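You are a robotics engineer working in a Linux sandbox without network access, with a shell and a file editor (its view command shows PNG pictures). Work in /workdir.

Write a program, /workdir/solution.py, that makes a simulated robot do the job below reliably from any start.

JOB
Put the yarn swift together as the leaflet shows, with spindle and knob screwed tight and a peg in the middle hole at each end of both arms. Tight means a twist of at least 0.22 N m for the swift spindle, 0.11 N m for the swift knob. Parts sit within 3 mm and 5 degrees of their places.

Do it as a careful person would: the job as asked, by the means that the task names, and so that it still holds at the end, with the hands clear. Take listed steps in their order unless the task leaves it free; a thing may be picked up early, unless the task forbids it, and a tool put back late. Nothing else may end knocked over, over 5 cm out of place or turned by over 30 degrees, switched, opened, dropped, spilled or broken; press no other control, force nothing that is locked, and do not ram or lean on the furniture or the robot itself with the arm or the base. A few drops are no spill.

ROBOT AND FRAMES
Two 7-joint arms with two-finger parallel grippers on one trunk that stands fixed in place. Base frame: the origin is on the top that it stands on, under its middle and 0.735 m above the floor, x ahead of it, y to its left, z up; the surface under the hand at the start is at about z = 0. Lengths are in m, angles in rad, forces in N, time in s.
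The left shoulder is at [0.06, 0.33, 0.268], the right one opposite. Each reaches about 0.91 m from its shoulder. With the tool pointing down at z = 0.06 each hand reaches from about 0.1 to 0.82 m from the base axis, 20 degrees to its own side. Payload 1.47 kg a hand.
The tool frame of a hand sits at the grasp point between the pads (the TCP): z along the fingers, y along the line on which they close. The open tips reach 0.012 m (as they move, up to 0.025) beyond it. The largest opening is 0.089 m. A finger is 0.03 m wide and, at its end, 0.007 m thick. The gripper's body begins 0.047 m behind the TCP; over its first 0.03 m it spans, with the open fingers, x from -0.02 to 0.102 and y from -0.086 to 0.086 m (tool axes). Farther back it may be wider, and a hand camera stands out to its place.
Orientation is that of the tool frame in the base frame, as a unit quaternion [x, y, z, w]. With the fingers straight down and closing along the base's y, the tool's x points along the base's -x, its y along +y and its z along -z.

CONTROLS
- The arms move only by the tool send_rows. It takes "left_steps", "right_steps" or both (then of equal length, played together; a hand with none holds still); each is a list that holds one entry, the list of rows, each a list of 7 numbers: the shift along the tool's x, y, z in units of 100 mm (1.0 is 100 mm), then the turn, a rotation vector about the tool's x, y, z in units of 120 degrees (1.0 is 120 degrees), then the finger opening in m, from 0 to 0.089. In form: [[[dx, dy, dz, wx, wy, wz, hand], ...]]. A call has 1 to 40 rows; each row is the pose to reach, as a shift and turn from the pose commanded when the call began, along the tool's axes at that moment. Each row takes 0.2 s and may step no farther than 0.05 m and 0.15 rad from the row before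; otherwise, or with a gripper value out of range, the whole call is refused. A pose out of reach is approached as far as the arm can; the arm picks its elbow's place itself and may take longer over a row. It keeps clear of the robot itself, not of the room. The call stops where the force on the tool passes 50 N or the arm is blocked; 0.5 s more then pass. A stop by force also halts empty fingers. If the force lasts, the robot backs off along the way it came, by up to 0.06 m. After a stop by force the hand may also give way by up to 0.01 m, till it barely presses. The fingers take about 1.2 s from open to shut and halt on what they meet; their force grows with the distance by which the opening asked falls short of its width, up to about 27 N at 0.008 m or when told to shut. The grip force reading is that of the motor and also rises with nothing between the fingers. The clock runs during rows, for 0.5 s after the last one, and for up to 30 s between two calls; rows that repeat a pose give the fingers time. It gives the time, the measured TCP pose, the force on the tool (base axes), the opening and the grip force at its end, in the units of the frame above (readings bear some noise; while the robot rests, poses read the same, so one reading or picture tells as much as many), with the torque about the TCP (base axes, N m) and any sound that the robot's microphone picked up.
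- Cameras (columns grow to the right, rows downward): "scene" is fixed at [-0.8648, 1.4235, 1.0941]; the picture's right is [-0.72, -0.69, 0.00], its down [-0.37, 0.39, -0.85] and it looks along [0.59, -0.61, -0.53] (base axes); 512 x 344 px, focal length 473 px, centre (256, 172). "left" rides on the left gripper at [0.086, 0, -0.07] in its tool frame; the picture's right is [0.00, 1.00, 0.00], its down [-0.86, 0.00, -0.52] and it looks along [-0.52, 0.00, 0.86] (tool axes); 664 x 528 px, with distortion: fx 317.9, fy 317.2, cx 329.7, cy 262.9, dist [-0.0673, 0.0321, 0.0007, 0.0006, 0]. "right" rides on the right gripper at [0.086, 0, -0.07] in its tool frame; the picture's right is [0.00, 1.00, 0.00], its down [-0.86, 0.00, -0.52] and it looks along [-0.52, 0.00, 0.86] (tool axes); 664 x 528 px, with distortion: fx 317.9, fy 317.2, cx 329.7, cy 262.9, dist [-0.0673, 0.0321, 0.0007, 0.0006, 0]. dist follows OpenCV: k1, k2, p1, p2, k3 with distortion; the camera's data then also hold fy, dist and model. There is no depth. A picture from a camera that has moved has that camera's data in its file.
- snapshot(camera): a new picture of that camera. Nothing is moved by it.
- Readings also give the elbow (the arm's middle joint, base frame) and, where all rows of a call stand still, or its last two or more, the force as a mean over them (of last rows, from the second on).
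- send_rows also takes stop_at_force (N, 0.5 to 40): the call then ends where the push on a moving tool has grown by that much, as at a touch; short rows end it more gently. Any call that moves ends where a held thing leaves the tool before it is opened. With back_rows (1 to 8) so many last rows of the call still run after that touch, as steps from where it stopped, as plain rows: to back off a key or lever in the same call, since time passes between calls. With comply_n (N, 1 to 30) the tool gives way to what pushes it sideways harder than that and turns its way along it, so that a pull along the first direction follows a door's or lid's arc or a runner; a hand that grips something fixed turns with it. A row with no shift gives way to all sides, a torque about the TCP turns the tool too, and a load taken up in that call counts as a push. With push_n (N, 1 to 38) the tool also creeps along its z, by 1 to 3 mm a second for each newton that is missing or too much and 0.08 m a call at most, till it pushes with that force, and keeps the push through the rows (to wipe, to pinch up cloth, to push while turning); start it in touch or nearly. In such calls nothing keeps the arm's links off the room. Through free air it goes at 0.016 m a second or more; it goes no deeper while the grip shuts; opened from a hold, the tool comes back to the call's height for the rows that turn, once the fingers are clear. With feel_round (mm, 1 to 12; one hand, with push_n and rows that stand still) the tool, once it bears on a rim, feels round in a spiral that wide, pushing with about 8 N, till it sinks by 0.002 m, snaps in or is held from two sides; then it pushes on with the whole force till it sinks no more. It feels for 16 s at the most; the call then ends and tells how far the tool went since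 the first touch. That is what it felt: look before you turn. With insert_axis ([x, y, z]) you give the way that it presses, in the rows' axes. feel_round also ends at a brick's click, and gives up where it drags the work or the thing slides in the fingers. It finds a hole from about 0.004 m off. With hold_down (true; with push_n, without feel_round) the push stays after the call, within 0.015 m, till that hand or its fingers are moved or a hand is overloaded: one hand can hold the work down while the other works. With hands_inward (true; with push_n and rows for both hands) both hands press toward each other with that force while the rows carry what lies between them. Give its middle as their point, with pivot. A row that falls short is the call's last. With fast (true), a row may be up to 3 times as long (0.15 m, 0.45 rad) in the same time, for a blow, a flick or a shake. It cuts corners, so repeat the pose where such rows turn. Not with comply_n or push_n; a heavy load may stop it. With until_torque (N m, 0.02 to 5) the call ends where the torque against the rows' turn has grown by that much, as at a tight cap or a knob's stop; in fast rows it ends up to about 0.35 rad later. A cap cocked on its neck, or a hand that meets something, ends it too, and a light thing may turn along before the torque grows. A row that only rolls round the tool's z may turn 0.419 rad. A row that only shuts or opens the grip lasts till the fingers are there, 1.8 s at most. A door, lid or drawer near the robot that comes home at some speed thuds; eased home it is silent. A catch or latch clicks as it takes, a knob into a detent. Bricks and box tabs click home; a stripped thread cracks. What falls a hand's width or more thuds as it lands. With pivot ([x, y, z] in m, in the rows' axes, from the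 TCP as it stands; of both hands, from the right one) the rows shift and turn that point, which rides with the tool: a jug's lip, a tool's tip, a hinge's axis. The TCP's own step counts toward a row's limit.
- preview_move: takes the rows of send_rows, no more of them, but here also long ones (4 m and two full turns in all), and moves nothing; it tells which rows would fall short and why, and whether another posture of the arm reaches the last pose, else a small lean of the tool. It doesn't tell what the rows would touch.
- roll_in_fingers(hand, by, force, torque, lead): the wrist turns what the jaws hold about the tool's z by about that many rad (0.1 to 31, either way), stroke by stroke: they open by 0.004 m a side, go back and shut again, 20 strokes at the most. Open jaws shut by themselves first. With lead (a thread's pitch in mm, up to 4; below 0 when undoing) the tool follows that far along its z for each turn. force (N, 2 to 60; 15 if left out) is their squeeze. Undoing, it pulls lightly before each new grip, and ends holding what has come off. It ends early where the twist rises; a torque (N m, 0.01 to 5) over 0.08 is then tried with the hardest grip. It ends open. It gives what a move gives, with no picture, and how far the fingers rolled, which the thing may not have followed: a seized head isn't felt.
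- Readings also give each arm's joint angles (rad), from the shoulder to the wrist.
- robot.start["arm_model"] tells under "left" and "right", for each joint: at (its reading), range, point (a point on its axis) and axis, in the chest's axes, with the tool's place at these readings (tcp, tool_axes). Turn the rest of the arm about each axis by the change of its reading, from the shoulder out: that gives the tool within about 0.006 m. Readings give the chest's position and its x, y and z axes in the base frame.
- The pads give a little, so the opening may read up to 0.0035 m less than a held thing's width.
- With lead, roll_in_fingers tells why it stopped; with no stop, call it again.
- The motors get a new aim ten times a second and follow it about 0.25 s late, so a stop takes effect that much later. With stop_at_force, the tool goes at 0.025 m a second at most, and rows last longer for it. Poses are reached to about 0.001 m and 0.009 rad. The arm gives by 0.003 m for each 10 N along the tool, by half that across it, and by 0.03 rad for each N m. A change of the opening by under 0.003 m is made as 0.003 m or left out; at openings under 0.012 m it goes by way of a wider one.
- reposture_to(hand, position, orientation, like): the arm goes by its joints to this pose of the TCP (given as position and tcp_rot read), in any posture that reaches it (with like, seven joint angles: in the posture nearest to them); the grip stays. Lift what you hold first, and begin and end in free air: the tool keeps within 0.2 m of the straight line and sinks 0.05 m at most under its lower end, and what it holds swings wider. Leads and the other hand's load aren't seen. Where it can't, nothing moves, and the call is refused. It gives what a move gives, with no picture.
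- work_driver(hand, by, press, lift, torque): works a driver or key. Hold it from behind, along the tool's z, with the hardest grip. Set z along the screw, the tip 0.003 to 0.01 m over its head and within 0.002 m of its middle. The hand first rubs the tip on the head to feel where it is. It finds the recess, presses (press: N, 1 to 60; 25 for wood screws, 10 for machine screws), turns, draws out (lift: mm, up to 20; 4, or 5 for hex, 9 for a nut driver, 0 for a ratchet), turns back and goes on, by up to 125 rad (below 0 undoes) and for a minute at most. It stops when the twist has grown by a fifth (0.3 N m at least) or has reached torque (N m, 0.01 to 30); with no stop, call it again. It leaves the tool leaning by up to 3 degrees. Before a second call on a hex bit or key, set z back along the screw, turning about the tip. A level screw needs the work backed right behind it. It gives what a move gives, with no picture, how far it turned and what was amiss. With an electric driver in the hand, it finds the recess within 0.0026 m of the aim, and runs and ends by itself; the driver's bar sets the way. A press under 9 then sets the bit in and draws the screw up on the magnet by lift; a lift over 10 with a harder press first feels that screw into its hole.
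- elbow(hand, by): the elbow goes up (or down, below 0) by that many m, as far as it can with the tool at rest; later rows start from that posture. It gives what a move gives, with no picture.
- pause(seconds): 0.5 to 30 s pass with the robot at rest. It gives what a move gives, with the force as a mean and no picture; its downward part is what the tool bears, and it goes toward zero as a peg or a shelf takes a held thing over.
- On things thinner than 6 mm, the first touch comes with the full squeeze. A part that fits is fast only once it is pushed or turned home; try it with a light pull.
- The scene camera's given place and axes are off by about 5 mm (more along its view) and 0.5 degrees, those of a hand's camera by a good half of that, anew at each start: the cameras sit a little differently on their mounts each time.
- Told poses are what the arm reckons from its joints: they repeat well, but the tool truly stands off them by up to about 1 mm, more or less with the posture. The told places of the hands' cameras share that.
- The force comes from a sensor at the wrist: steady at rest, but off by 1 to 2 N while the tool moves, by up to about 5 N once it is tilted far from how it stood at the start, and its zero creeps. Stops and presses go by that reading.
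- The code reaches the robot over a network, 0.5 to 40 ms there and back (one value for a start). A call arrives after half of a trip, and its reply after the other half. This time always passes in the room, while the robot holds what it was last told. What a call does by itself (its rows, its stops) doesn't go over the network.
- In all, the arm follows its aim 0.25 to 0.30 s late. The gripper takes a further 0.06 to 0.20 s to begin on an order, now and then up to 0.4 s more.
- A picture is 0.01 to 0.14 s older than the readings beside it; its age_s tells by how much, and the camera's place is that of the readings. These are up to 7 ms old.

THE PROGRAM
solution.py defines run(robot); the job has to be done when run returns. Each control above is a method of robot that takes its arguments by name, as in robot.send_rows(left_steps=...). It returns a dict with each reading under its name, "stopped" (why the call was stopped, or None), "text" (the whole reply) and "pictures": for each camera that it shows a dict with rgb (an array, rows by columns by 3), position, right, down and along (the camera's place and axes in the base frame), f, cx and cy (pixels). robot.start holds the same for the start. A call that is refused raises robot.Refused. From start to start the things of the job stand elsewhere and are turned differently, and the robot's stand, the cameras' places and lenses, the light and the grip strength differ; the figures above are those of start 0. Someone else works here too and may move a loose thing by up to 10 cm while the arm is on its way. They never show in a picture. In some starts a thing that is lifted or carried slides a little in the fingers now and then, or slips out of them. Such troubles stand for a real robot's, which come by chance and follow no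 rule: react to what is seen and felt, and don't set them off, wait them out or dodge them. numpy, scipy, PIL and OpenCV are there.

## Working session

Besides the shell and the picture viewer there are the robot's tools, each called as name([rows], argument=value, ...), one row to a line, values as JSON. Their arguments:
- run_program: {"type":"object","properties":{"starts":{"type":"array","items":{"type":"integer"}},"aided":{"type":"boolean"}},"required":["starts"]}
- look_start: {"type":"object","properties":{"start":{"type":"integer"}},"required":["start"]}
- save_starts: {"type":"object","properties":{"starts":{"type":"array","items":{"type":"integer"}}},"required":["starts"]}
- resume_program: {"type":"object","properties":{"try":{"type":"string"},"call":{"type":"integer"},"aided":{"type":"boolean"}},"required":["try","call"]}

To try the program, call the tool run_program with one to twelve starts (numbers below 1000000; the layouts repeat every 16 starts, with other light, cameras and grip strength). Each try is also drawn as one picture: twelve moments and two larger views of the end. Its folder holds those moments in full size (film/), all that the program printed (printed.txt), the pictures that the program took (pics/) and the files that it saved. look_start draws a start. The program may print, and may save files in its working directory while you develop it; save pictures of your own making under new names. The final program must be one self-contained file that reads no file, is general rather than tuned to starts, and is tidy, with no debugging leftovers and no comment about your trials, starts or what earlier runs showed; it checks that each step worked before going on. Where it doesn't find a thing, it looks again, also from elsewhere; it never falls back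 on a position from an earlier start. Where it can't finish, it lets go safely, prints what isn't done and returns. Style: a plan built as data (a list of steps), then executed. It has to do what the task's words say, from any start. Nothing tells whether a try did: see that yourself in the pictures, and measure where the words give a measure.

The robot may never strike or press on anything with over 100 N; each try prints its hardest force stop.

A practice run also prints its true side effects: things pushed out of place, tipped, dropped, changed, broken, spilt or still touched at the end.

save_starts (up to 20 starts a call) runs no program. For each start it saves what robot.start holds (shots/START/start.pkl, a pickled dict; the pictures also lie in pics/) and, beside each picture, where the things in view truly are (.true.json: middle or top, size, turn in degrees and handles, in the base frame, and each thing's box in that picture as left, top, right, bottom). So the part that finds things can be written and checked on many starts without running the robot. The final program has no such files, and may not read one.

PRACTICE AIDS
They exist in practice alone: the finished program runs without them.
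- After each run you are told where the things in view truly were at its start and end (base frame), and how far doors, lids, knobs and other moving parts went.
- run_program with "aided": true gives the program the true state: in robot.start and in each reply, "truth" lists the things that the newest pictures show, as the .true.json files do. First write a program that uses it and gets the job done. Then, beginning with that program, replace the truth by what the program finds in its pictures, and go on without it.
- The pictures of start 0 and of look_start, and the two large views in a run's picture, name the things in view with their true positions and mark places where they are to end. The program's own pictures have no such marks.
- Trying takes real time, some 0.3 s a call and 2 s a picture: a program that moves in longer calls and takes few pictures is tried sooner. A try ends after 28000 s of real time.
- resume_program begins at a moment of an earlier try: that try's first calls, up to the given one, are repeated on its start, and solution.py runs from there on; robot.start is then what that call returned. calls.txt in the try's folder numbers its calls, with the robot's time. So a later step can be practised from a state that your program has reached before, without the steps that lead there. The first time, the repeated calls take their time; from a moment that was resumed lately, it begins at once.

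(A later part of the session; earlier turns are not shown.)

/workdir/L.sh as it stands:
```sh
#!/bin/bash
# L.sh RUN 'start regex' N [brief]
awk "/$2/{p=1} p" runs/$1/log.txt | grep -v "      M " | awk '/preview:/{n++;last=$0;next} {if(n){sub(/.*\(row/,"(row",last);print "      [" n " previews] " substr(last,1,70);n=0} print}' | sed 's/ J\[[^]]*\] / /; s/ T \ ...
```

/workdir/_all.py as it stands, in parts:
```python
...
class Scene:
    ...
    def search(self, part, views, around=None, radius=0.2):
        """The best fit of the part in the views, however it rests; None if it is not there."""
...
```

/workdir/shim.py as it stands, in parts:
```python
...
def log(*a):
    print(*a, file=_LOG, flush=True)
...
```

```bash
cd /workdir && cat > t49.py <<'E'
import glob,re,sys,collections
import numpy as np
for f in sorted(glob.glob('runs/0[34]*_start*/log.txt')):
    step=None;seq=[]
    for l in open(f):
        if l.startswith('=== put'): step=l[8:].strip()
        if 'sight_load' in l: seq=[]
        m=re.search(r"#\d+ \d+s send \w n(\d+) (\{.*?\})? *\[ *([-\d.]+) +([-\d.]+) +([-\d.]+) *\]",l)
        if m: seq.append((int(m[1]),bool(m[2]),float(m[5]),'TOUCH' in l))
        m=re.search(r"feel_in \((\w+), 'over floor ([-\d.]+)'",l)
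        if m and step and seq:
            floor=seq[-1][2]-float(m[2]);out=[]
            for n,saf,z,t in seq:
                if saf and t: out.append([round(z-floor,1),0])
                elif not saf and n>7 and out: out[-1][1]+=1
            if any(1.8<=a<6 for a,b in out) and (step!='knob' or len(sys.argv)>1): print(f.split('/')[1],step,m[1],m[2],[o for o in out if o[0]<8])
E
python t49.py; python t49.py k | grep knob | grep -v "045_start9[56]"
```

```text
032_start32 upper ring True -0.5 [[4.6, 2], [1.8, 1], [-0.5, 0]]
032_start34 upper ring True -0.4 [[7.9, 1], [5.5, 1], [3.0, 2], [-0.3, 0]]
032_start36 lower arm False 4.6 [[4.2, 11]]
032_start40 upper foot True 1.9 [[2.2, 4], [1.2, 0]]
032_start44 lower arm False 5.9 [[6.3, 11], [5.4, 0]]
037_start41 upper ring True 1.5 [[3.2, 3], [1.5, 0]]
037_start45 upper arm False 2.3 [[3.2, 11]]
037_start45 upper arm False 2.0 [[2.9, 11]]
037_start45 upper arm False 1.4 [[2.1, 11]]
037_start47 upper arm True 0.4 [[7.7, 1], [5.5, 1], [3.7, 1], [-0.1, 0]]
037_start48 upper ring True 1.0 [[3.2, 2], [0.9, 0]]
037_start49 upper arm True 0.4 [[7.5, 1], [5.0, 1], [-0.1, 0]]
037_start50 spindle True 2.0 [[1.8, 0]]
037_start51 upper arm True 1.4 [[3.3, 10], [1.1, 0]]
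037_start53 upper arm False 1.7 [[2.7, 11]]
037_start53 upper arm True 2.5 [[2.0, 0]]
042_start76 spindle True 1.2 [[2.1, 1], [1.2, 0]]
042_start81 spindle False 1.5 [[1.8, 11]]
042_start82 spindle True -0.0 [[2.3, 1], [0.0, 0]]
042_start83 upper arm True 0.8 [[5.1, 1], [0.2, 0]]
042_start85 upper arm True -0.5 [[2.8, 2], [-0.6, 0]]
044_start86 upper ring True -0.3 [[3.7, 1], [-0.2, 0]]
044_start88 upper ring True -0.3 [[4.9, 1], [-0.3, 0]]
044_start90 upper ring True 1.7 [[4.4, 1], [1.7, 0]]
044_start93 upper ring True -0.4 [[4.7, 1], [-0.4, 0]]
045_start104 spindle False 1.4 [[2.0, 11]]
045_start95 upper foot True 1.8 [[2.2, 3], [1.2, 0]]
045_start96 lower arm False 2.7 [[3.3, 11]]
045_start96 lower arm False 1.7 [[2.9, 11]]
045_start96 lower arm False 1.9 [[2.4, 11]]
032_start34 knob True 1.0 [[3.3, 3], [1.1, 0]]
032_start40 knob False 2.7 [[3.1, 11]]
032_start40 knob False 2.8 [[3.0, 11]]
032_start40 knob False 2.6 [[2.8, 11]]
```

```bash
cd /workdir && W=230 ./L.sh 045_start103 'put knob' 60
```

```text
=== put knob
 [1 previews] (row 21: the arm would meet the other arm; short by 0.018 m and 0.0 ra
    first_in_reach to the knob: L [0.59, -1.33, 0.04, -4.16, -0.21, -0.13] c4.95 0.05 INDIRECT 0.1s
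 #293 631s send l n22  [462.9 242.5 154.9] w42.4 F [0.  0.7 0.1] 
 #294 636s send l n22  [ 207.8 -242.4  129.2] w42.4 F [0.  1.  0.4] left hand out of reach, approached as far as the arm can: row 18 (row 18: the arm would meet the other arm; short by 0.012 m and 0.0 rad)
  !! the left hand was held up on its way
 #295 639s send l n16  [242.9 -14.1 259.5] w42.4 F [-0.2  0.1  0.1] 
 #296 shot 56 left
 #297 643s send l n13  [363.7  84.5 259.9] w42.4 F [-0.4  0.2  0.2] 
 #298 shot 57 left
    sight_swift ('sh0.89', [('lower foot', '0.98', '(290.8 50.5 9.0 y-90.1 t0.0)'), ('lower arm', '0.96', '(290.8 50.5 63.4 y-89.6 t0.0)'), ('upper arm', '0.88', '(290.8 50.5 63.4 y0.5 t0.0)')], 'err [-0.2  0.5 -0. ] true [0.291, 
 #299 650s send l n22  [134.  743.9 330.7] w42.4 F [-0.2  0.1  0. ] 
 #300 652s send l n3  [130.5 744.6 329.8] w42.4 F [-0.3  0.2  0. ] 
=== STEP 10r1 call 300
=== put knob
 [1 previews] (row 21: the arm would meet the other arm; short by 0.018 m and 0.0 ra
    first_in_reach to the knob: L [0.59, -1.33, 0.04, -4.16, -0.21, -0.13] c4.95 0.05 INDIRECT 0.1s
 #303 658s send l n22  [462.7 244.8 153.7] w42.4 F [ 0.1  0.6 -0.1] 
 #304 663s send l n22  [ 211.6 -236.1  139.3] w42.4 F [0.1 0.8 0.2] left hand out of reach, approached as far as the arm can: row 18 (row 18: the arm would meet the other arm; short by 0.024 m and 0.0 rad)
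  !! the left hand was held up on its way
 #305 667s send l n15  [244.6 -16.4 259.5] w42.4 F [-0.1  0.3 -0.1] 
 #306 shot 58 left
 #307 671s send l n13  [364.9  84.2 260.1] w42.4 F [-0.2  0.3  0.1] 
 #308 shot 59 left
    sight_swift ('sh0.92', [('lower foot', '0.97', '(290.6 50.6 9.0 y-90.1 t0.0)'), ('lower arm', '0.98', '(290.6 50.6 63.4 y-89.6 t0.0)'), ('upper arm', '0.92', '(290.6 50.6 63.4 y0.5 t0.0)')], 'err [-0.4  0.6 -0. ] true [0.291, 
 #309 676s send l n22  [162.9 730.7 326.2] w42.4 F [-0.2  0.   0.2] 
 #310 678s send l n4  [132.2 743.6 330.7] w42.4 F [-0.1  0.1  0.1] 
=== STEP 10r2 call 310
=== put knob
 [1 previews] (row 21: the arm would meet the other arm; short by 0.02 m and 0.0 rad
    first_in_reach to the knob: L [0.59, -1.33, 0.04, -4.16, -0.21, -0.13] c4.95 0.05 INDIRECT 0.1s
 #313 684s send l n22  [462.5 241.4 154.2] w42.4 F [0.2 0.6 0.1] 
 #314 688s send l n22  [ 207.9 -242.3  129.3] w42.4 F [0.1 1.1 0.5] left hand out of reach, approached as far as the arm can: row 18 (row 18: the arm would meet the other arm; short by 0.013 m and 0.0 rad)
  !! the left hand was held up on its way
 #315 692s send l n16  [243.9 -14.6 260.3] w42.4 F [-0.2  0.1  0.1] 
 #316 shot 60 left
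 #317 696s send l n13  [364.5  83.5 260.4] w42.4 F [-0.2  0.3  0. ] 
 #318 shot 61 left
    sight_swift ('sh0.91', [('lower foot', '0.97', '(290.4 50.6 9.0 y-90.1 t0.0)'), ('lower arm', '0.97', '(290.4 50.6 63.4 y-89.6 t0.0)'), ('upper arm', '0.91', '(290.4 50.6 63.4 y0.5 t0.0)')], 'err [-0.6  0.6 -0. ] true [0.291, 
=== STEP 10r3 call 318
=== put knob
 [3 previews] (row 23: the arm would meet the other arm; short by 0.009 m and 0.0 ra
    first_in_reach to the knob: L [0.59, -1.34, 0.04, -3.89, -0.17, -0.18] c5.04 0.05 INDIRECT 0.2s
 #323 703s send l n22  [ 198.4 -245.9   88. ] w42.4 F [0.3 1.1 0.3] 
 #324 704s send l n3  [ 198.2 -245.9   87.8] w42.4 F [0.2 1.2 0.3] 
 #325 705s send l n1  [ 198.2 -245.9   87.7] w49.7 F [0.3 1.  0.3] 
 #326 shot 62 left
    locate ('knob', 'q1.00', '(195.2 -249.6 9.0 y-1.9 t0.0)', 'err [ 0.2  0.4 -0. ] true [0.195, -0.25, 0.021] y-90 t0') 0.1s
    first_in_reach to the knob: L [0.59, -1.34, 0.04, -3.89, -0.17, -0.18] c4.55 0.05 INDIRECT 0.0s
 #328 707s send l n3  [ 197.8 -245.    87.7] w49.7 F [0.2 1.1 0.3] 
 #329 710s send l n13 {'saf': 5} [ 197.4 -244.6   38.1] w49.7 F [0.4 1.1 0.2] 
 #330 shot 63 left
 #331 712s send l n1  [ 197.5 -244.6   38.3] w31.6 F [0.4 0.9 0.3] 
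    close_on ('knob', 'sh0.96', '(195.0 -249.5 8.7 y-1.8 t0.0)', 'err [-0.   0.5 -0.3] true [0.195, -0.25, 0.021] y-90 t0', 'grip', '(-2.0 0.0 30.1 y-116.4 t165.7)') 0.1s
 #332 714s send l n7  [ 197.9 -244.7   57.9] w31.6 F [0.2 1.1 0.1] 
    first_in_reach to set the knob down: L [0.41, -1.27, 0.04, -3.94, -0.18, -0.17] c0.56  INDIRECT 1.4s
  INJECT slip of knob at 9 of 12 (181.1 -64.8 89.0 y-119.0 t165.7)
 #334 719s send l n13  [181.7 -64.7  68.3] w51.6 F [0.2 1.  0.2] 
 #335 720s send l n1  [181.8 -64.7  68.2] w0.0 F [0.2 1.  0.2] 
  ! set_down the knob slipped out of the left hand
```

```bash
cd /workdir && grep -n "def close" -A4 src/a_geom.py; W=200 ./L.sh 045_start97 'put peg 1' 75 b
```

```text
61:def close(a, b):
62-    distance, angle = apart(a, b)
63-    return distance < 0.012 and angle < 0.12
64-
65-
=== put peg 1
    first_in_reach to the peg 1: R [0.29, -0.26, 0.1, -3.14, 0.0, 0.0] c0.50 0.038  0.0s
 #519 shot 95 right
    locate ('peg 1', 'q0.77', '(341.3 -406.3 27.0 y-3.7 t0.0)', 'err [ 0.3 -0.3 -0.5] true [0.341, -0.406, 0.062] y-90 t0') 0.1s
    first_in_reach to the peg 1: R [0.29, -0.27, 0.1, -3.14, 0.0, 0.0] c0.03 0.038  0.0s
 #523 shot 96 right
    close_on ('peg 1', 'sh0.65', '(339.1 -405.9 26.9 y-3.7 t0.1)', 'err [-1.   0.  -0.6] true [0.34, -0.406, 0.062] y-90 t1', 'grip', '(-2.7 -0.0 76.4 y-11.3 t180.0)') 0.1s
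    first_in_reach to the place of the peg 1: R [0.51, 0.97, 0.16, -4.08, -0.0, -0.0] c0.08   0.0s
  INJECT slip of peg 1 at 21 of 23 (348.5 95.3 203.8 y1.9 t180.0)
  !! the peg 1 slipped out of the right hand
 #533 shot 97 right
 #535 shot 98 right
    sight_swift ('sh0.90', [('lower foot', '0.96', '(342.0 -50.3 9.0 y-91.6 t0.0)'), ('lower arm', '0.98', '(342.0 -50.3 63.4 y-91.7 t0.0)'), ('upper arm', '0.86', '(342.0 -50.3 63.4 y-1.5 t0.0)')], '
=== STEP 15r1 call 537
=== put peg 1
 #540 shot 99 left
 #542 shot 100 left
    search ('peg 1', ('q0.98', '(398.8 73.1 18.9 y-66.0 t90.0)', 'err [-0.7 -0.8 -0.1] true [0.431, 0.088, 0.019] y-66 t90')) 0.7s
 #544 shot 101 left
 #546 shot 102 left
    first_in_reach to the peg 1: L [0.43, -0.62, 0.04, -5.25, -0.65, 0.38] c3.20 0.038  0.0s
 #551 shot 103 left
    locate ('peg 1', 'q1.00', '(399.6 73.5 18.9 y-65.9 t90.0)', 'err [ 0.1 -0.4 -0.1] true [0.431, 0.088, 0.019] y-66 t90') 0.2s
    first_in_reach to the peg 1: L [0.43, -0.62, 0.04, -5.24, -0.65, 0.38] c2.72 0.038  0.0s
 #555 shot 104 left
    close_on ('peg 1', 'sh0.92', '(399.6 73.4 18.8 y-65.4 t90.0)', 'err [ 0.1 -0.5 -0.2] true [0.431, 0.088, 0.019] y-66 t90', 'grip', '(-2.8 -0.0 24.4 y-173.9 t133.1)') 0.1s
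  ! first_in_reach no hand has a free way to the place of the peg 1
  !! no hand has a free way to the place of the peg 1
  ! first_in_reach no hand has a free way to the place of the peg 1
    first_in_reach to set the peg 1 down: L [0.45, -0.57, 0.04, -4.51, -0.74, -0.16] c0.30  INDIRECT 0.4s
 #563 shot 105 left
    locate ('peg 1', 'q1.00', '(436.9 69.5 18.9 y-21.2 t90.0)', 'err [ 0.4 -0.3 -0.1] true [0.449, 0.102, 0.019] y-21 t90') 0.2s
    set_down  0.6s
 #569 shot 106 right
 #571 shot 107 right
    sight_swift ('sh0.88', [('lower foot', '0.89', '(342.2 -50.1 9.0 y-91.8 t0.0)'), ('lower arm', '0.95', '(342.2 -50.1 63.4 y-91.7 t0.0)'), ('upper arm', '0.87', '(342.2 -50.1 63.4 y-1.5 t0.0)')], '
=== STEP 15r2 call 571
=== put peg 1
    first_in_reach to the peg 1: L [0.45, -0.47, 0.04, -4.61, -0.75, -0.07] c2.20 0.038  0.1s
 #579 shot 108 left
    locate ('peg 1', 'q1.00', '(436.9 69.7 18.8 y-21.2 t90.0)', 'err [ 0.4 -0.1 -0.2] true [0.449, 0.102, 0.019] y-21 t90') 0.2s
    first_in_reach to the peg 1: L [0.45, -0.47, 0.04, -4.61, -0.75, -0.07] c1.71 0.038  0.0s
 #583 shot 109 left
    close_on ('peg 1', 'sh0.96', '(436.6 69.7 18.6 y-21.1 t90.0)', 'err [ 0.1 -0.1 -0.4] true [0.449, 0.102, 0.019] y-21 t90', 'grip', '(32.1 0.0 57.4 y-168.9 t133.2)') 0.1s
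  ! first_in_reach no hand has a free way to the place of the peg 1
  !! no hand has a free way to the place of the peg 1
  ! first_in_reach no hand has a free way to the place of the peg 1
    first_in_reach to set the peg 1 down: L [0.45, -0.47, 0.04, -4.61, -0.75, -0.07] c0.10  INDIRECT 0.4s
 #591 shot 110 left
    locate ('peg 1', 'q1.00', '(436.2 69.6 18.9 y-21.3 t90.0)', 'err [ 0.7 -0.2 -0.1] true [0.448, 0.102, 0.019] y-21 t90') 0.2s
    set_down  0.6s
 #597 shot 111 right
 #599 shot 112 right
    sight_swift ('sh0.89', [('lower foot', '0.88', '(342.2 -50.1 9.0 y-91.8 t0.0)'), ('lower arm', '0.97', '(342.2 -50.1 63.4 y-91.7 t0.0)'), ('upper arm', '0.88', '(342.2 -50.1 63.4 y-1.5 t0.0)')], '
=== STEP 15r3 call 599
=== put peg 1
    first_in_reach to the peg 1: L [0.45, -0.47, 0.04, -4.62, -0.75, -0.07] c2.21 0.038  0.1s
 #607 shot 113 left
    locate ('peg 1', 'q1.00', '(436.1 69.7 18.9 y-21.1 t90.0)', 'err [ 0.5 -0.1 -0.1] true [0.448, 0.102, 0.019] y-21 t90') 0.1s
    first_in_reach to the peg 1: L [0.45, -0.47, 0.04, -4.61, -0.75, -0.08] c1.71 0.038  0.0s
 #611 shot 114 left
    close_on ('peg 1', 'sh0.97', '(436.1 69.5 18.6 y-21.1 t90.0)', 'err [-0.4 -0.3 -0.4] true [0.449, 0.102, 0.019] y-21 t90', 'grip', '(32.8 0.0 57.5 y-170.4 t133.1)') 0.1s
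  ! first_in_reach no hand has a free way to the place of the peg 1
  !! no hand has a free way to the place of the peg 1
  ! first_in_reach no hand has a free way to the place of the peg 1
    first_in_reach to set the peg 1 down: L [0.45, -0.47, 0.04, -4.61, -0.75, -0.08] c0.10  INDIRECT 0.3s
 #619 shot 115 left
    locate ('peg 1', 'q1.00', '(436.1 69.3 18.9 y-21.3 t90.0)', 'err [ 0.7 -0.5 -0.1] true [0.448, 0.102, 0.019] y-21 t90') 0.1s
    set_down  0.5s
 #625 shot 116 right
 #627 shot 117 right
    sight_swift ('sh0.90', [('lower foot', '0.89', '(342.3 -50.2 9.0 y-91.7 t0.0)'), ('lower arm', '0.98', '(342.3 -50.2 63.4 y-91.7 t0.0)'), ('upper arm', '0.86', '(342.3 -50.2 63.4 y-1.5 t0.0)')], '
=== STEP 15r4 call 627
=== put peg 1
    first_in_reach to the peg 1: L [0.45, -0.47, 0.04, -4.62, -0.75, -0.07] c2.20 0.038  0.1s
```

```bash
cd /workdir && cat src/a_geom.py
```

```text
"""Put the yarn swift together.

The hand cameras find the parts and measure them by fitting their known outlines to the pictures.
Grasps and paths are checked against a height map of what was seen, and every fit is made by feel.
PLAN, at the end of the file, lists the steps; run() carries them out.  Units: m, rad, N, N m.
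"""
import contextlib
import functools
import itertools
import math
from dataclasses import dataclass, replace

import cv2
import numpy as np
from scipy.spatial.transform import Rotation

PI = math.pi
inv = np.linalg.inv
norm = np.linalg.norm


class Setback(Exception):
    """Something did not go as meant; the message tells what was seen or felt."""


# ---------------------------------------------------------------- poses (4 x 4 matrices)

def pose(place=(0, 0, 0), turn=(0, 0, 0)):
    result = np.eye(4)
    result[:3, :3] = cv2.Rodrigues(np.array(turn, float))[0]
    result[:3, 3] = place
    return result


def shift(x=0.0, y=0.0, z=0.0):
    return pose((x, y, z))


def about(x=0.0, y=0.0, z=0.0):
    return pose(turn=(x, y, z))


def apply(frame, points):
    """Points given in a frame, or in each of a stack of frames, as seen from outside."""
    return np.asarray(points) @ np.swapaxes(frame[..., :3, :3], -1, -2) + frame[..., None, :3, 3]


def placed(frame, place):
    return shift(*(place - frame[:3, 3])) @ frame


def turn_of(frame):
    return Rotation.from_matrix(frame[:3, :3]).as_rotvec()


def apart(a, b):
    """Distance and angle between two poses."""
    return norm(a[:3, 3] - b[:3, 3]), norm(turn_of(inv(a) @ b))


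def close(a, b):
    distance, angle = apart(a, b)
    return distance < 0.012 and angle < 0.12


def wrap(angle, period=2 * PI):
    return (angle + period / 2) % period - period / 2


def heading(vector):
    return math.atan2(vector[1], vector[0])


def lean(axis):
    """The shortest turn that takes the vertical to this axis."""
    pivot = np.array([-axis[1], axis[0], 0.0])
    size = norm(pivot)
    return pivot / size * math.atan2(size, axis[2]) if size > 1e-9 else np.array([PI * (axis[2] < 0), 0, 0])


def tilt(frame):
    return norm(lean(frame[:3, 2]))


def levelled(frame, share=1.0):
    """The frame with that share of its tilt taken out."""
    return placed(pose(turn=-share * lean(frame[:3, 2])) @ frame, frame[:3, 3])


DOWN = about(y=PI)


def tool(yaw, pitch=0.0):
    """The tool pointing down; a negative pitch leans the wrist toward the camera's side."""
    return about(z=yaw) @ about(y=pitch) @ DOWN


def between(start, end, share):
    return shift(*share * (end - start)[:3, 3]) @ start @ about(*share * turn_of(inv(start) @ end))


def line(start, end, step, turn_step=0.13):
    """Poses along the straight way from one pose to another."""
    distance, angle = apart(start, end)
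    count = max(1, math.ceil(distance / step), math.ceil(angle / turn_step))
    return [between(start, end, k / count) for k in range(1, count + 1)]


# ---------------------------------------------------------------- the parts

# A paint is two colour directions; going into a thing, the colour grows along one of them.
PAINTS = {
    'red': ((1.0, -1.2, 0.0), (1.0, -1.2, 0.0)),
    'pale': ((0.4, 0.9, -0.6), (0.4, 0.9, -0.6)),
    'white': ((0.0, 0.1, 0.9), (-0.8, 0.0, 0.8)),
    'steel': ((0.0, 0.2, 0.6), (-0.8, 0.0, 0.6)),
    'green': ((-0.9, 0.4, 0.0), (-0.9, 0.4, 0.0)),
    'bore': ((-0.4, -0.4, -0.2), (-0.4, -0.4, -0.2)),
    'crease': ((0.4, 0.3, 0.1), (-0.4, -0.3, -0.1)),
}


def box(xs, ys, zs):
    return np.array(list(itertools.product(xs, ys, zs)), float)


def surface(sides, spacing):
    """Points all over the faces of a box."""
    points = box(*(np.linspace(*side, math.ceil(abs(side[1] - side[0]) / spacing) + 1) for side in sides))
    return points[((points == points.min(0)) | (points == points.max(0))).any(1)]


def circle(radius, z, x=0.0, count=36):
    angles = np.arange(count) * 2 * PI / count
    return np.column_stack([x + radius * np.cos(angles), radius * np.sin(angles), np.full(count, z)])


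def lathe(*profile):
    return np.vstack([circle(radius, z) for radius, z in profile])


@dataclass(frozen=True, eq=False)
class Shape:
    """A part, upright as in the finished swift, with its origin in the middle of the face it sits on."""
    solids: tuple           # convex pieces: (corners, paint)
    bores: tuple = ()       # holes seen from above: (x, z, radius), the middle one first
    width: float = 0.0      # between the fingers
    height: float = 0.0     # of the piece that is gripped
    length: float = 0.0     # of a bar, along x; 0 for a round part
    notch_up: bool = False

    @property
    def corners(self):
        return np.vstack([corners for corners, _ in self.solids])

    def skin(self):
        """Points all over the part."""
        pieces = []
        for corners, _ in self.solids:
            points = surface(np.column_stack([corners.min(0), corners.max(0)]), 0.012)
            if not self.length:
                points[:, :2] /= (norm(points[:, :2], axis=1, keepdims=True) / corners[:, 0].max()).clip(1)
            pieces.append(points)
        return np.vstack(pieces)


def bar(length, width, height, paint, notch_up, bore, peg_holes=()):
    sides, gap = (-width / 2, width / 2), width / 2 + 0.0004
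    whole, notched = ((0, height / 2), (height / 2, height))[::1 if notch_up else -1]
    solids = [box((end * gap, end * length / 2), sides, notched) for end in (-1, 1)]
    solids.append(box((-length / 2, length / 2), sides, whole))
    bores = [(0.0, height / 2 if notch_up else height, bore)]
    bores += [(end * x, height, 0.00515) for end in (-1, 1) for x in peg_holes]
    return Shape(tuple((solid, paint) for solid in solids), tuple(bores), width, height, length, notch_up)


PEG_HOLES = (0.109, 0.145, 0.181)
LOWER_FOOT = bar(0.24, 0.032, 0.022, 'red', True, 0.0035)
UPPER_FOOT = bar(0.24, 0.032, 0.022, 'red', False, 0.0043)
LOWER_ARM = bar(0.4, 0.028, 0.018, 'pale', True, 0.0043, PEG_HOLES)
UPPER_ARM = bar(0.4, 0.028, 0.018, 'pale', False, 0.0043, PEG_HOLES)
ARMS = (LOWER_ARM, UPPER_ARM)
RING = Shape(((lathe((0.0144, 0), (0.015, 0.0006), (0.015, 0.0074), (0.0144, 0.008)), 'white'),),
             ((0.0, 0.007, 0.0043),), 0.03, 0.008)
KNOB = Shape(((lathe((0.0135, 0), (0.0161, 0.0005), (0.0161, 0.02), (0.007, 0.0232), (0, 0.024)), 'red'),),
             (), 0.032, 0.024)
SPINDLE = Shape(((lathe((0.0157, 0), (0.017, 0.0013), (0.017, 0.0231), (0.0157, 0.0244)), 'red'),
                 (lathe((0.0022, -0.0165), (0.0032, -0.0155), (0.0032, 0)), 'steel'),
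                 (lathe((0.0034, 0.0244), (0.0034, 0.068), (0.0024, 0.069)), 'steel')), (), 0.034, 0.0244)
PEG = Shape(((lathe((0.008, 0), (0.008, 0.079)), 'red'),
             (lathe((0.0094, 0), (0.0094, 0.009), (0.008, 0.013)), 'red'),
             (lathe((0.008, 0.0737), (0.0099, 0.079), (0.0099, 0.0833), (0.0089, 0.085)), 'red'),
             (lathe((0.0034, -0.016), (0.0049, -0.0145), (0.0049, 0)), 'red')), (), 0.016, 0.085)
BOARD_TOP, RACK_TOP, LEAFLET_TOP = 0.009, 0.027, 0.275
BOARD = Shape(((box((-0.46, 0.46), (-0.15, 0.15), (0, BOARD_TOP)), 'green'),), (), 0.3, BOARD_TOP, 0.92)
RACK = Shape(((box((-0.09, 0.09), (-0.017, 0.017), (0, 0.018)), 'pale'),), (), 0.034, 0.018, 0.18)
RACK_HOLES = (-0.072, -0.024, 0.024, 0.072)
BLOCK = Shape(((box((-0.018, 0.018), (-0.018, 0.018), (0, 0.018)), 'pale'),), ((0.0, 0.018, 0.0045),),
              0.036, 0.018, 0.036)


@dataclass(eq=False)
class Part:
    name: str
    shape: Shape
    pose: np.ndarray = None     # None while it is not known
    base: 'Part' = None         # what it is mounted on; None while it is loose
    astray: bool = False        # whether pose is in doubt

    @property
    def middle(self):
        return apply(self.pose, [(0, 0, self.shape.height / 2)])[0]

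    @property
    def lies(self):
        return self.pose[2, 2] < 0.6

    def at(self, frame):
        return replace(self, pose=frame)

    def skin(self):
        return apply(self.pose, self.shape.skin)

    def gap(self, points, axes=3):
        """How far the nearest of the points lies from the box round the part; with 2 axes, as seen from above."""
        local, corners = apply(inv(self.pose), points), self.shape.corners
        return norm((local - local.clip(corners.min(0), corners.max(0)))[:, :axes], axis=1).min()
```

```bash
cd /workdir && W=220 ./L.sh 045_start95 'put knob' 40 b | grep -v shot; W=220 ./L.sh 045_start96 'put knob' 40 b ; cat sh.py
```

```text
=== put knob
    first_in_reach to the knob: R [0.24, -0.13, 0.04, -6.02, 0.0, 0.0] c0.74 0.05  0.0s
    locate ('knob', 'q1.00', '(298.5 -361.5 9.0 y2.9 t0.0)', 'err [ 0.5 -0.5  0. ] true [0.298, -0.361, 0.021] y79 t0') 0.1s
    first_in_reach to the knob: R [0.24, -0.13, 0.04, -6.02, 0.0, 0.0] c0.24 0.05  0.0s
    close_on ('knob', 'sh0.75', '(298.4 -361.1 8.8 y2.8 t0.0)', 'err [ 0.4  0.9 -0.2] true [0.298, -0.362, 0.021] y79 t0', 'grip', '(0.9 0.0 30.8 y-175.2 t179.9)') 0.1s
    first_in_reach to the place of the knob: R [0.4, 0.78, 0.13, -0.71, 0.0, 0.0] c0.78   0.0s
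  INJECT slip of knob at 54 of 56 (341.9 -49.4 160.8 y-176.0 t179.9)
  !! the knob slipped out of the right hand
    sight_swift ('sh0.95', [('lower foot', '0.98', '(341.7 -49.7 9.0 y-90.5 t0.0)'), ('lower arm', '0.99', '(341.7 -49.7 63.4 y-90.5 t0.0)'), ('upper arm', '0.94', '(341.7 -49.7 63.4 y-0.6 t0.0)')], 'err [ 0.7  0.3 -0. ]
=== STEP 10r1 call 339
=== put knob
    search ('knob', ('q0.99', '(414.0 -195.5 9.1 y-0.7 t0.0)', 'err [ 1.  -2.5  0.1] true [0.413, -0.193, 0.021] y151 t180')) 0.1s
    first_in_reach to the knob: R [0.38, 0.37, 0.04, -3.14, 0.0, 0.0] c0.50 0.05  0.0s
    locate ('knob', 'q1.00', '(413.8 -193.5 12.4 y-1.6 t0.3)', 'err [ 0.7 -0.5  3.4] true [0.413, -0.193, 0.021] y151 t180') 0.1s
    first_in_reach to the knob: R [0.38, 0.37, 0.04, -3.14, 0.0, 0.0] c0.01 0.05  0.0s
    close_on ('knob', 'sh0.93', '(413.7 -193.5 12.4 y-1.5 t0.2)', 'err [-0.3  1.5  3.4] true [0.414, -0.195, 0.021] y151 t180', 'grip', '(-0.1 -0.0 30.2 y22.6 t179.7)') 0.1s
    first_in_reach to the place of the knob: R [0.4, 0.78, 0.13, -0.66, -0.0, -0.0] c0.50   0.0s
    sight_load ('sh0.87 q0.87', 'grip', '(0.3 0.1 30.0 y22.6 t177.4)', 'err [0.5 0.2 3.4] true [0.342, -0.05, 0.139] y-43 t179') 0.1s
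    sight_swift ('sh0.84', [('lower foot', '0.63', '(341.1 -49.7 9.0 y-90.5 t0.0)'), ('lower arm', '0.83', '(341.1 -49.7 63.4 y-90.4 t0.0)'), ('upper arm', '0.98', '(341.1 -49.7 63.4 y-0.7 t0.0)')], 'err [ 0.1  0.3 -0. ]
    feel_in (False, 'over floor 6.2', 'free', array([-0.4, -0.2,  0.3])) 0.1s
    catch_thread (False, 'over floor 6.2', 'free', array([-0.4, -0.2,  0.3])) 0.1s
    first_in_reach to the place of the knob: R [0.4, 0.79, 0.13, -0.66, -0.03, -0.04] c0.21   0.0s
    sight_load ('sh0.93 q0.93', 'grip', '(0.2 0.2 29.8 y22.6 t176.9)', 'err [0.2 0.2 3.8] true [0.341, -0.05, 0.138] y-43 t178') 0.1s
    sight_swift ('sh0.86', [('lower foot', '0.65', '(341.6 -49.4 9.0 y-90.1 t0.0)'), ('lower arm', '0.84', '(341.6 -49.4 63.4 y-90.3 t0.0)'), ('upper arm', '0.97', '(341.6 -49.4 63.4 y-0.6 t0.0)')], 'err [-0.4  0.6 -0. ]
    feel_in (False, 'over floor 6.4', 'free', array([-0.2, -0.3,  0.2])) 0.1s
    catch_thread (False, 'over floor 6.4', 'free', array([-0.2, -0.3,  0.2])) 0.1s
    first_in_reach to the place of the knob: R [0.4, 0.79, 0.13, -0.65, -0.03, -0.04] c0.22   0.0s
=== put knob
    first_in_reach to the knob: L [0.45, -1.18, 0.04, -4.67, 0.0, 0.0] c0.55 0.05  0.0s
 #422 shot 68 left
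    locate ('knob', 'q1.00', '(233.9 -85.4 9.1 y4.9 t0.0)', 'err [0.9 0.6 0.1] true [0.233, -0.086, 0.021] y-77 t0') 0.1s
    first_in_reach to the knob: L [0.45, -1.17, 0.04, -4.68, 0.0, 0.0] c0.07 0.05  0.0s
 #426 shot 69 left
    close_on ('knob', 'sh0.87', '(234.0 -85.4 9.2 y4.9 t0.1)', 'err [1.  0.7 0.2] true [0.233, -0.086, 0.021] y-77 t0', 'grip', '(-0.3 -0.0 30.4 y-160.6 t180.0)') 0.0s
    first_in_reach to the place of the knob: L [0.27, -0.51, 0.13, -0.72, 0.0, 0.0] c0.61   0.0s
  INJECT slip of knob at 41 of 44 (296.0 199.1 160.4 y109.5 t180.0)
  !! the knob slipped out of the left hand
 #438 shot 70 left
 #440 shot 71 left
    sight_swift ('sh0.90', [('lower foot', '0.94', '(295.6 199.1 9.0 y-89.4 t0.0)'), ('lower arm', '1.00', '(295.6 199.1 63.4 y-89.5 t0.0)'), ('upper arm', '0.83', '(295.6 199.1 63.4 y0.5 t0.0)')], 'err [0.6 1.1 0. ] tru
=== STEP 10r1 call 440
=== put knob
 #442 shot 72 left
 #444 shot 73 left
    search ('knob', ('q0.92', '(243.2 196.4 99.0 y33.4 t97.0)', 'err [ 1.4 -0.2  4.5] true [0.236, 0.207, 0.093] y-26 t180')) 2.1s
 #446 shot 74 left
 #448 shot 75 left
    first_in_reach to the knob: L [0.23, -0.56, 0.11, -5.71, -0.41, 0.63] c5.14 0.05 INDIRECT 0.1s
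 #453 shot 76 left
    locate ('knob', 'q1.00', '(236.8 207.8 81.4 y2.1 t0.0)', 'err [0.8 0.8 0.4] true [0.236, 0.207, 0.093] y-26 t180') 0.4s
    first_in_reach to the knob: L [0.22, -0.59, 0.11, -5.78, -0.36, 0.66] c5.32 0.05 INDIRECT 0.0s
 #457 shot 77 left
    close_on ('knob', 'sh1.00', '(236.8 207.8 81.4 y2.1 t0.0)', 'err [ 0.8 -0.2  0.4] true [0.236, 0.208, 0.093] y-26 t180', 'grip', '(-16.4 0.0 27.3 y170.9 t136.8)') 0.1s
    first_in_reach to set the knob down: L [0.31, -0.14, 0.04, -5.43, -0.57, 0.5] c0.79  INDIRECT 1.6s
 #465 shot 78 left
    locate ('knob', 'q1.00', '(364.1 280.1 13.1 y47.3 t1.5)', 'err [0.3 0.2 4.1] true [0.364, 0.28, 0.021] y18 t180') 0.1s
    set_down  1.7s
    first_in_reach to the knob: L [0.31, -0.14, 0.04, -2.37, 0.0, 0.0] c4.67 0.05 INDIRECT 0.0s
 #470 shot 79 left
    locate ('knob', 'q1.00', '(364.7 280.9 13.2 y45.5 t0.5)', 'err [0.7 0.9 4.2] true [0.364, 0.28, 0.021] y18 t180') 0.1s
    first_in_reach to the knob: L [0.31, -0.16, 0.04, -2.36, 0.0, 0.0] c0.68 0.041  0.0s
 #475 shot 80 left
    close_on ('knob', 'sh0.84', '(364.9 280.8 13.1 y45.4 t0.4)', 'err [0.9 0.8 4.1] true [0.364, 0.28, 0.021] y18 t180', 'grip', '(-0.3 -0.0 29.8 y-9.3 t179.7)') 0.1s
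    first_in_reach to the place of the knob: L [0.27, -0.51, 0.13, -0.69, -0.0, -0.0] c0.31   0.0s
 #480 shot 81 left
    sight_load ('sh0.96 q0.96', 'grip', '(-0.2 -0.2 29.9 y-9.3 t177.6)', 'err [0.2 0.9 3.9] true [0.296, 0.198, 0.138] y94 t180') 0.1s
    sight_swift ('sh0.80', [('lower foot', '0.70', '(295.8 199.0 9.0 y-89.4 t0.0)'), ('lower arm', '0.94', '(295.8 199.0 63.4 y-89.6 t0.0)'), ('upper arm', '0.88', '(295.8 199.0 63.4 y0.5 t0.0)')], 'err [0.8 1.  0. ] tru
"""sh.py RUN idx[:r:k]... : logged shots with the believed parts (blue on edge / red not)"""
from dev import *
import _all
def load_shots(run):
    S=pickle.load(open(f'/workdir/runs/{run}/shots.pkl','rb'))
    for s in S:
        if s['pic']['rgb'].ndim<3: s['pic']['rgb']=cv2.imdecode(s['pic']['rgb'],1)
    return S
def vw(s): return View(s['pic'],s['mount'].copy(),s['tcp'],s['w'])
def parts_of(d):
    P={n:Part(n,PARTS.get(n,RACK),T) for n,(T,m) in d.items() if T is not None}
    for n,(T,m) in d.items():
        if m is True: m=next((x.on for x in PLAN if x.part==n),'board')
        if m and n in P: P[n].base=P.get(m,P[n])
    return P
def marked(view,parts,scale=1,gamma=0.75):
    im=draw(view,[],scale,gamma=gamma);S=[silhouettes(view,p) for p in parts]
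    for k,p in enumerate(parts):
        o=outline(view,p,S[k],[s for j,g in enumerate(S) if j!=k for s in g])
        if o and len(o[0])>2:
            px=view.project(o[0]);off,st=find_edges(view,px,o[1],o[2],o[4],2)
            for u,a,b in zip(px,off,st): cv2.circle(im,tuple(((u+0.5)*scale-0.5).round().astype(int)),0 if scale<2 else 1,(0,80,255) if abs(a)<1.3 and b>4 else (255,255,0) if b<=4 else (255,0,255),-1)
    return im
if __name__=='__main__':
    S=load_shots(sys.argv[1]);ims=[]
    for a in sys.argv[2:]:
        a=a.split(':');i=int(a[0]);s=S[i];v=vw(s);P=parts_of(s.get('after',s['before']))
        if len(a)>1:
            r=int(a[1]);k=max(1,round(300/r));im=marked(v,list(P.values()),k)
            c=v.project(P[a[2].replace('_',' ')].middle if len(a)>2 else apply(s['tcp'],[(0,0,0.035)])[0]).round().astype(int);u=min(max(c[0],r),664-r);w=min(max(c[1],r),528-r)
            im=im[(w-r)*k:(w+r)*k,(u-r)*k:(u+r)*k].copy()
        else: im=marked(v,list(P.values()))
        cv2.putText(im,str(i),(5,22),0,0.7,(255,255,255),2);ims.append(im)
    sheet(ims,cols=min(3,len(ims)) if len(ims)!=4 else 2)
```

```bash
cd /workdir && cat src/c_find.py
```

```text
# ---------------------------------------------------------------- finding things

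CELL = 0.002    # of the maps
UPRIGHT, LYING = np.eye(4), about(y=PI / 2)
SPINDLE_DIP = 0.28      # the spindle lies on its collar alone, or also on its tip
RESTS = {SPINDLE: [LYING], PEG: [UPRIGHT, LYING], KNOB: [UPRIGHT, LYING]}
SURE = 0.72     # a fit of this quality leaves no doubt that it is the part
PERCHES = (0.0814, 0.031, RACK_TOP)     # where else a part may land: on the swift's arms, on its feet, on the rack


def disc(diameter):
    cells = int(diameter / CELL) | 1
    return cv2.getStructuringElement(cv2.MORPH_ELLIPSE, (cells, cells))


def spread(views, points):
    """What the views show at a grid of points, as maps of how red, green, white and hole-like it is there."""
    total, weights = np.zeros((4, *points.shape[:2]), np.float32), np.full(points.shape[:2], 1e-3, np.float32)
    for view in views:
        clear = view.free.copy()
        for solid in STANDS:
            view.paint(clear, np.minimum(solid, (1, 1, 0.105)), 0)
        pixels, depth = view.project(points), view.depth(points)
        weight = (view.sample(clear, pixels) * (depth > 0.03) / (depth ** 2 + 0.01)).astype(np.float32)
        if weight.any():
            red, green, blue = np.log(np.moveaxis(view.sample(view.image, pixels), -1, 0) + 3)
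            total += weight * np.stack([((red - green - 0.22) / 0.15).clip(0, 1) * (blue - green > -0.85),
                                        ((green - red - 0.02) / 0.08).clip(0, 1) * (green > blue),
                                        cv2.morphologyEx(blue, cv2.MORPH_TOPHAT, disc(0.042)).clip(0, 0.5) * 2,
                                        cv2.morphologyEx(green, cv2.MORPH_BLACKHAT, disc(0.016)).clip(0, 0.7) / 0.7])
            weights += weight
    maps = dict(zip(('red', 'green', 'white', 'bore'), total / weights))
    return dict(maps, steel=maps['white'])


def grid(low, high):
    """Points at height 0; rows go along y and columns along x."""
    x, y = np.meshgrid(np.arange(low[0], high[0], CELL), np.arange(low[1], high[1], CELL))
    return np.stack([x, y, np.zeros_like(x)], -1)


def fill(image, corners, origin, value):
    """Draw the plan of a convex solid into a map whose first cell lies at origin."""
    cells = ((corners[:, :2] - origin) / CELL * 16).round().astype(np.int32)
    cv2.fillConvexPoly(image, cv2.convexHull(cells), value, shift=4)


def height_map(solids, origin, size):
    heights = np.zeros(size, np.float32)
    for solid in sorted(solids, key=lambda solid: solid[:, 2].max()):
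        fill(heights, solid, origin, solid[:, 2].max())
    return heights


def templates(shape, frame):
    """Kernels, by kind of map, that answer to the shape lying so, with its middle over the origin."""
    half = math.ceil(np.abs(apply(frame, shape.corners)[:, :2]).max() / CELL) + 6
    masks, whole = {}, np.zeros((2 * half + 1,) * 2, np.uint8)
    for corners, paint in shape.solids:
        for mask in (masks.setdefault(paint, np.zeros_like(whole)), whole):
            fill(mask, apply(frame, corners), -half * CELL, 1)
    margins = {paint: cv2.dilate(mask, disc(0.018)) * (1 - whole) for paint, mask in masks.items()}
    if shape.bores and frame[2, 2] > 0.9:
        masks['bore'] = np.zeros_like(whole)
        for x, z, radius in shape.bores:
            fill(masks['bore'], apply(frame, circle(radius - 0.0015, z, x)), -half * CELL, 1)
        margins['bore'] = whole * (1 - cv2.dilate(masks['bore'], disc(0.008)))
    return {paint: (mask / mask.sum() - 0.8 * margins[paint] / margins[paint].sum()).astype(np.float32)
            for paint, mask in masks.items() if paint != 'pale'}


def squared(part, dip=SPINDLE_DIP):
    """The nearest pose in which the part stands or lies squarely on the table, the board or a perch."""
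    up = part.pose[2, :3]
    if part.shape.length or abs(up[2]) > 0.7:
        rest = np.sign(up) * (np.abs(up) == np.abs(up).max())
    else:
        rest = up * (1, 1, 0) + (0, 0, -dip * (part.shape is SPINDLE and up[2] < -dip / 2))
    frame = pose(part.middle, -lean(part.pose[:3, :3] @ rest)) @ shift(*-part.middle) @ part.pose
    if part.shape is PEG and rest[2] > 0.5:
        return shift(z=RACK_TOP - frame[2, 3]) @ frame
    levels = (0, BOARD_TOP) + PERCHES * bool(apply(part.pose, part.shape.corners)[:, 2].min() > 0.018)
    return shift(z=min(levels - apply(frame, part.shape.corners)[:, 2].min(), key=abs)) @ frame


def tips(angle, count):
    """Turns that tip a thing over by the angle, in so many directions."""
    return [about(angle * math.cos(way), angle * math.sin(way)) for way in np.linspace(0, 2 * PI, count, endpoint=False)]


def measure(part, views, others=(), reach=8):
    """The best fit of a loose part near its pose; it is taken to lean only where that fits clearly better."""
    def attempt(frame, slack, span):
        guess = part.at(frame)
        return fit([guess], views, slack, shift(*guess.middle), reach=span, others=others)

    on_end = part.shape is PEG and not part.lies
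    in_rack = on_end and any(other.shape is RACK and other.gap([part.pose[:3, 3]], 2) == 0 for other in others)
    leaning = FLAT if on_end and not in_rack else LEANING
    free, retries = attempt(part.pose, leaning, reach), []
    if 0.2 < free.quality < 0.8 and part.shape.length:
        retries = [squared(free.parts[0]) @ shift(x) for x in (-0.016, -0.008, 0.008, 0.016)]
    elif 0.2 < free.quality < 0.88 and part.shape in (RING, KNOB):
        turns = tips(0.55, 6)
        if part.shape is KNOB and free.quality > 0.35 and views[0].depth(part.middle) < 0.3:
            turns += tips(PI / 2, 12)       # from farther off, it looks alike from all sides
        retries = [pose(free.parts[0].middle) @ turn @ shift(z=-part.shape.height / 2) for turn in turns]
    elif free.quality < 0.7 and in_rack:    # caught in its hole, a peg leans and stands higher
        retries = [levelled(part.pose) @ turn @ shift(z=0.025 * tilt(turn)) for turn in tips(0.15, 12) + tips(0.35, 12)]
    free = max([free] + [attempt(frame, leaning, 6) for frame in retries], key=lambda each: each.quality)
    square = attempt(squared(free.parts[0]), FLAT, 6)
    return square if square.quality > free.quality - (0.02 if part.shape.length else 0.08) else free


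class Scene:
    """What is known of the table: the board and the things on and around it."""

    def __init__(self, parts, board=None):
        self.parts = {part.name: part for part in parts}
        self.board = board

    def known(self, *without):
        return [part for part in self.parts.values()
                if part.pose is not None and part.name not in [other.name for other in without]]

    def solids(self, *without):
        return [apply(part.pose, corners) for part in self.known(*without) for corners, _ in part.shape.solids]

    def off_board(self, points):
        """How far points lie outside the board's edge; below 0 on the board."""
        local = apply(inv(self.board.pose), points)
        return (np.abs(local[..., :2]) - (BOARD.length / 2, BOARD.width / 2)).max(-1)

    def ground(self, points):
        return BOARD_TOP * (self.off_board(points) < 0)

    def leaflet(self, points):
        """The height to keep above for the leaflet, which leans back from the board's far edge."""
        local = apply(inv(self.board.pose), points)
        beyond = local[..., 1] - BOARD.width / 2 - 0.012
        return (beyond * 1.4).clip(0, LEAFLET_TOP) * (np.abs(local[..., 0]) < 0.36)

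    def find_board(self, views):
        """The board's x runs along it to the right, and its y away from the robot."""
        points = grid((-0.2, -0.9), (0.8, 0.9)) + (0, 0, BOARD_TOP)
        green = cv2.morphologyEx((spread(views, points)['green'] > 0.5).astype(np.uint8), cv2.MORPH_OPEN, disc(0.02))
        _, patches, sizes, _ = cv2.connectedComponentsWithStats(cv2.dilate(green, disc(0.07)))
        cells = points[(patches == sizes[1:, cv2.CC_STAT_AREA].argmax() + 1) & (green > 0)] if green.any() else []
        if len(cells) * CELL ** 2 < 0.3 * BOARD.length * BOARD.width:
            raise Setback('the green board is not in the pictures')
        middle, size, angle = cv2.minAreaRect(cells[:, :2].astype(np.float32))
        yaw = wrap(math.radians(angle) + PI / 2 * (size[0] < size[1]) + PI / 2, PI) - PI / 2
        guess = Part('board', BOARD, pose((*middle, 0), (0, 0, yaw)))
        self.board = fit([guess], views, FLAT, reach=14, others=self.known()).parts[0]

    def candidates(self, part, rest, views, around, radius, perch=0.0):
        """Poses, best first, at which the maps look like the part resting so, on the ground or on a perch."""
        area = apply(self.board.pose, box((-0.68, 0.68), (-0.45, 0.3), (0,)))[:, :2]
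        low, high = area.min(0), area.max(0)
        if around is not None:
            margin = radius + part.shape.length / 2 + 0.05
            low, high = np.maximum(low, around[:2] - margin), np.minimum(high, around[:2] + margin)
        if (high - low).min() < 0.05:
            return []
        points, frame = grid(low, high), rest @ shift(z=-part.shape.height / 2)
        frame = shift(z=-apply(frame, part.shape.corners)[:, 2].min()) @ frame
        floor, upright = np.maximum(self.ground(points), perch), rest[2, 2] > 0.9
        feature = part.shape.bores[-1][1] if part.shape.bores else 0.93 * part.shape.height
        level = apply(frame, [(0, 0, feature if upright else part.shape.height / 2)])[0, 2]
        layers = [spread(views, points + (floor + level * share)[..., None] * (0, 0, 1))
                  for share in ((1.0, 0.7, 0.4) if part.shape is PEG and upright else (1.0,))]
        heights = height_map(self.solids(part), low, floor.shape)
        clear = (heights < perch + 0.002) & (self.leaflet(points) <= 0.02)
        extent = norm(apply(frame, part.shape.corners)[:, :2], axis=1).max()
        if part.shape.length:
            yaws = np.arange(0, PI, 0.006 / extent)
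        else:
            yaws = [0.0] if abs(rest[2, 2]) > 0.9 else np.arange(0, 2 * PI, 0.008 / extent)
        best, which = np.full(floor.shape, -9.0, np.float32), np.zeros(floor.shape)
        maps = {paint: clear * np.min([layer[paint] for layer in layers], 0) for paint in layers[0]}
        for yaw in yaws:
            score = sum(cv2.filter2D(maps[paint], -1, kernel, borderType=cv2.BORDER_CONSTANT)
                        for paint, kernel in templates(part.shape, about(z=yaw) @ frame).items())
            which[score > best] = yaw
            best = np.maximum(best, score)
        peaks = (best == cv2.dilate(best, disc(0.03))) & (best > 0.2) & clear
        if perch:
            peaks &= cv2.dilate(np.uint8(np.abs(heights - perch) < 0.002), disc(0.07)) > 0
        if around is not None:
            peaks &= norm(points[..., :2] - around[:2], axis=2) < radius
        order = np.argsort(2 * self.off_board(points[peaks]).clip(0) - best[peaks])[:8]
        return [pose(point + (0, 0, z), (0, 0, yaw)) @ frame
                for point, z, yaw in zip(points[peaks][order], floor[peaks][order], which[peaks][order])]

    def guesses(self, part, views, around, radius, perch):
        rack = self.parts['rack']
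        if part.shape is PEG and rack.pose is not None and not perch:
            yield from (rack.pose @ shift(x, 0, RACK.height) for x in RACK_HOLES)
        for rest in RESTS.get(part.shape, [UPRIGHT]):
            yield from self.candidates(part, rest, views, around, radius, perch)

    def search(self, part, views, around=None, radius=0.2):
        """The best fit of the part in the views, however it rests; None if it is not there."""
        others, best = self.known(part), None
        for perch in (0.0, *PERCHES):
            for frame in self.guesses(part, views, around, radius, perch):
                guess = part.at(squared(part.at(frame)))
                near = sorted((view for view in views if view.shows(view.project(guess.middle)[None, None]).all()),
                              key=lambda view: norm(view.camera[:3, 3] - guess.middle))[:3]
                found = measure(guess, near, others, 6)
                if found.quality > max(0.8 if perch else 0.55, best.quality if best else 0) and all(
                        other.gap([found.parts[0].middle]) > 0 for other in others):
                    best = found
                    if best.quality > 0.88:
                        break
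            if best and best.quality > SURE:
                break
        return best
```

```bash
cd /workdir && ls runs/045_start104 runs/045_start104/film | head -60; ls runs | tail -20
```

```text
runs/045_start104:
calls.txt
film
film.png
log.txt
pics
printed.txt
shots.pkl
solution.py
state_1.pkl
state_2.pkl
state_21.pkl
state_2r1.pkl
state_2r2.pkl
state_2r3.pkl
state_2r4.pkl
state_2r5.pkl

runs/045_start104/film:
00_0s.png
01_39s.png
02_66s.png
03_131s.png
04_167s.png
05_243s.png
06_304s.png
07_423s.png
08_526s.png
09_728s.png
10_856s.png
11_1010s.png
042_start83
042_start84
042_start85
043_start77
044_start86
044_start87
044_start88
044_start89
044_start90
044_start91
044_start92
044_start93
045_start100
045_start103
045_start104
045_start86
045_start94
045_start95
045_start96
045_start97
```

```bash
cd /workdir && W=230 ./L.sh 045_start94 'put peg 1' 400 | grep -B22 -A8 "held up" | head -70
```

```text
    close_on ('peg 1', 'sh0.82', '(401.3 92.7 18.8 y4.1 t90.0)', 'err [-1.3  0.2 -0.2] true [0.405, 0.058, 0.019] y2 t90', 'grip', '(22.3 0.0 62.7 y175.5 t144.8)') 0.1s
 #529 1146s send r n6  [406.2  28.9  56.4] w16.0 F [-0.3 -0.4 -0.6] 
    first_in_reach to set the peg 1 down: R [0.47, 0.58, 0.04, -2.08, 0.83, -0.47] c0.36  INDIRECT 0.3s
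 #531 1150s send r n12  [454.7 -70.9  67. ] w16.0 F [-0.2 -0.3 -0.4] 
 #532 1153s send r n20 {'saf': 3} [454.8 -70.8  46.5] w15.6 F [-0.1 -0.2 -0.4] stopped in row 13 (right hand): TOUCH
 #533 1154s send r n1  [454.8 -70.8  46.5] w30.0 F [-0.1 -0.2 -0.3] 
 #534 1156s send r n5  [454.  -70.6  97.1] w30.0 F [-0.1 -0.3 -0.3] 
 #535 shot 101 right
    locate ('peg 1', 'q0.97', '(449.7 -9.7 18.9 y4.9 t90.0)', 'err [-0.3 -0.1 -0.1] true [0.453, -0.044, 0.019] y2 t90') 0.2s
    set_down  0.6s
 #536 1161s send r n22  [ 476.6 -489.9  208.8] w30.0 F [ 0.1 -0.2 -0.6] 
 #537 1166s send r n22  [ 167.9 -738.8  319.7] w30.0 F [ 0.1 -0.1 -0.6] 
 #538 1167s send r n5  [ 130.8 -744.3  330. ] w30.0 F [ 0.  -0.2 -0.7] 
 #539 1172s send l n22  [340.5 149.6 172.5] w48.0 F [0.2 0.  0.3] 
 #540 1174s send l n3  [341.7 149.3 172.9] w48.0 F [0.3 0.1 0.8] 
 #541 shot 102 left
    sight_swift ('sh0.93', [('lower foot', '0.99', '(347.6 137.3 9.0 y-92.9 t0.0)'), ('lower arm', '0.98', '(347.6 137.3 63.4 y-128.4 t0.0)'), ('upper arm', '0.93', '(347.6 137.3 63.4 y-38.5 t0.0)')], 'err [ 0.6 -0.7  0. ] true [0
 #542 1175s send l n3  [341.6 149.3 172.8] w48.0 F [ 0.1 -0.2  0.5] 
 #543 1178s send l n13 {'saf': 5} [341.5 149.7 122.3] w48.0 F [0.2 0.  0.5] 
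 #544 1183s send l n22 {'saf': 3} [341.5 149.7 104.2] w48.0 F [ 0.  -0.2  0.8] stopped in row 20 (left hand): TOUCH
 #545 1190s send l n31 {'push_n': 8} [341.8 146.5 103.8] w49.2 F [-3.1 -3.5  8.3] 
 #546 1191s send l n12  [341.6 149.2 113.2] w48.0 F [-0.3 -1.7 -0.2] stopped in row 3 (left hand): the held thing left the tool; the commanded pose is now the measured one
  !! the left hand was held up on its way
 #547 1195s send l n16  [324.4  63.8 259.9] w48.0 F [0.3 0.  0.4] 
 #548 shot 103 left
 #549 1198s send l n13  [406.4 187.4 259.6] w48.0 F [ 0.3 -0.2  0.4] 
 #550 shot 104 left
    sight_swift ('sh0.83', [('lower foot', '0.96', '(347.7 141.1 9.0 y-93.0 t0.0)'), ('lower arm', '0.97', '(347.7 141.1 63.4 y-101.8 t0.0)'), ('upper arm', '0.76', '(347.7 141.1 63.4 y-12.1 t0.0)')], 'err [0.7 0.1 0. ] true [0.34
=== STEP 15r2 call 550
=== put peg 1
 #551 1223s send l n22  [131.7 743.8 329. ] w48.0 F [0.2 0.1 0.3] 
```

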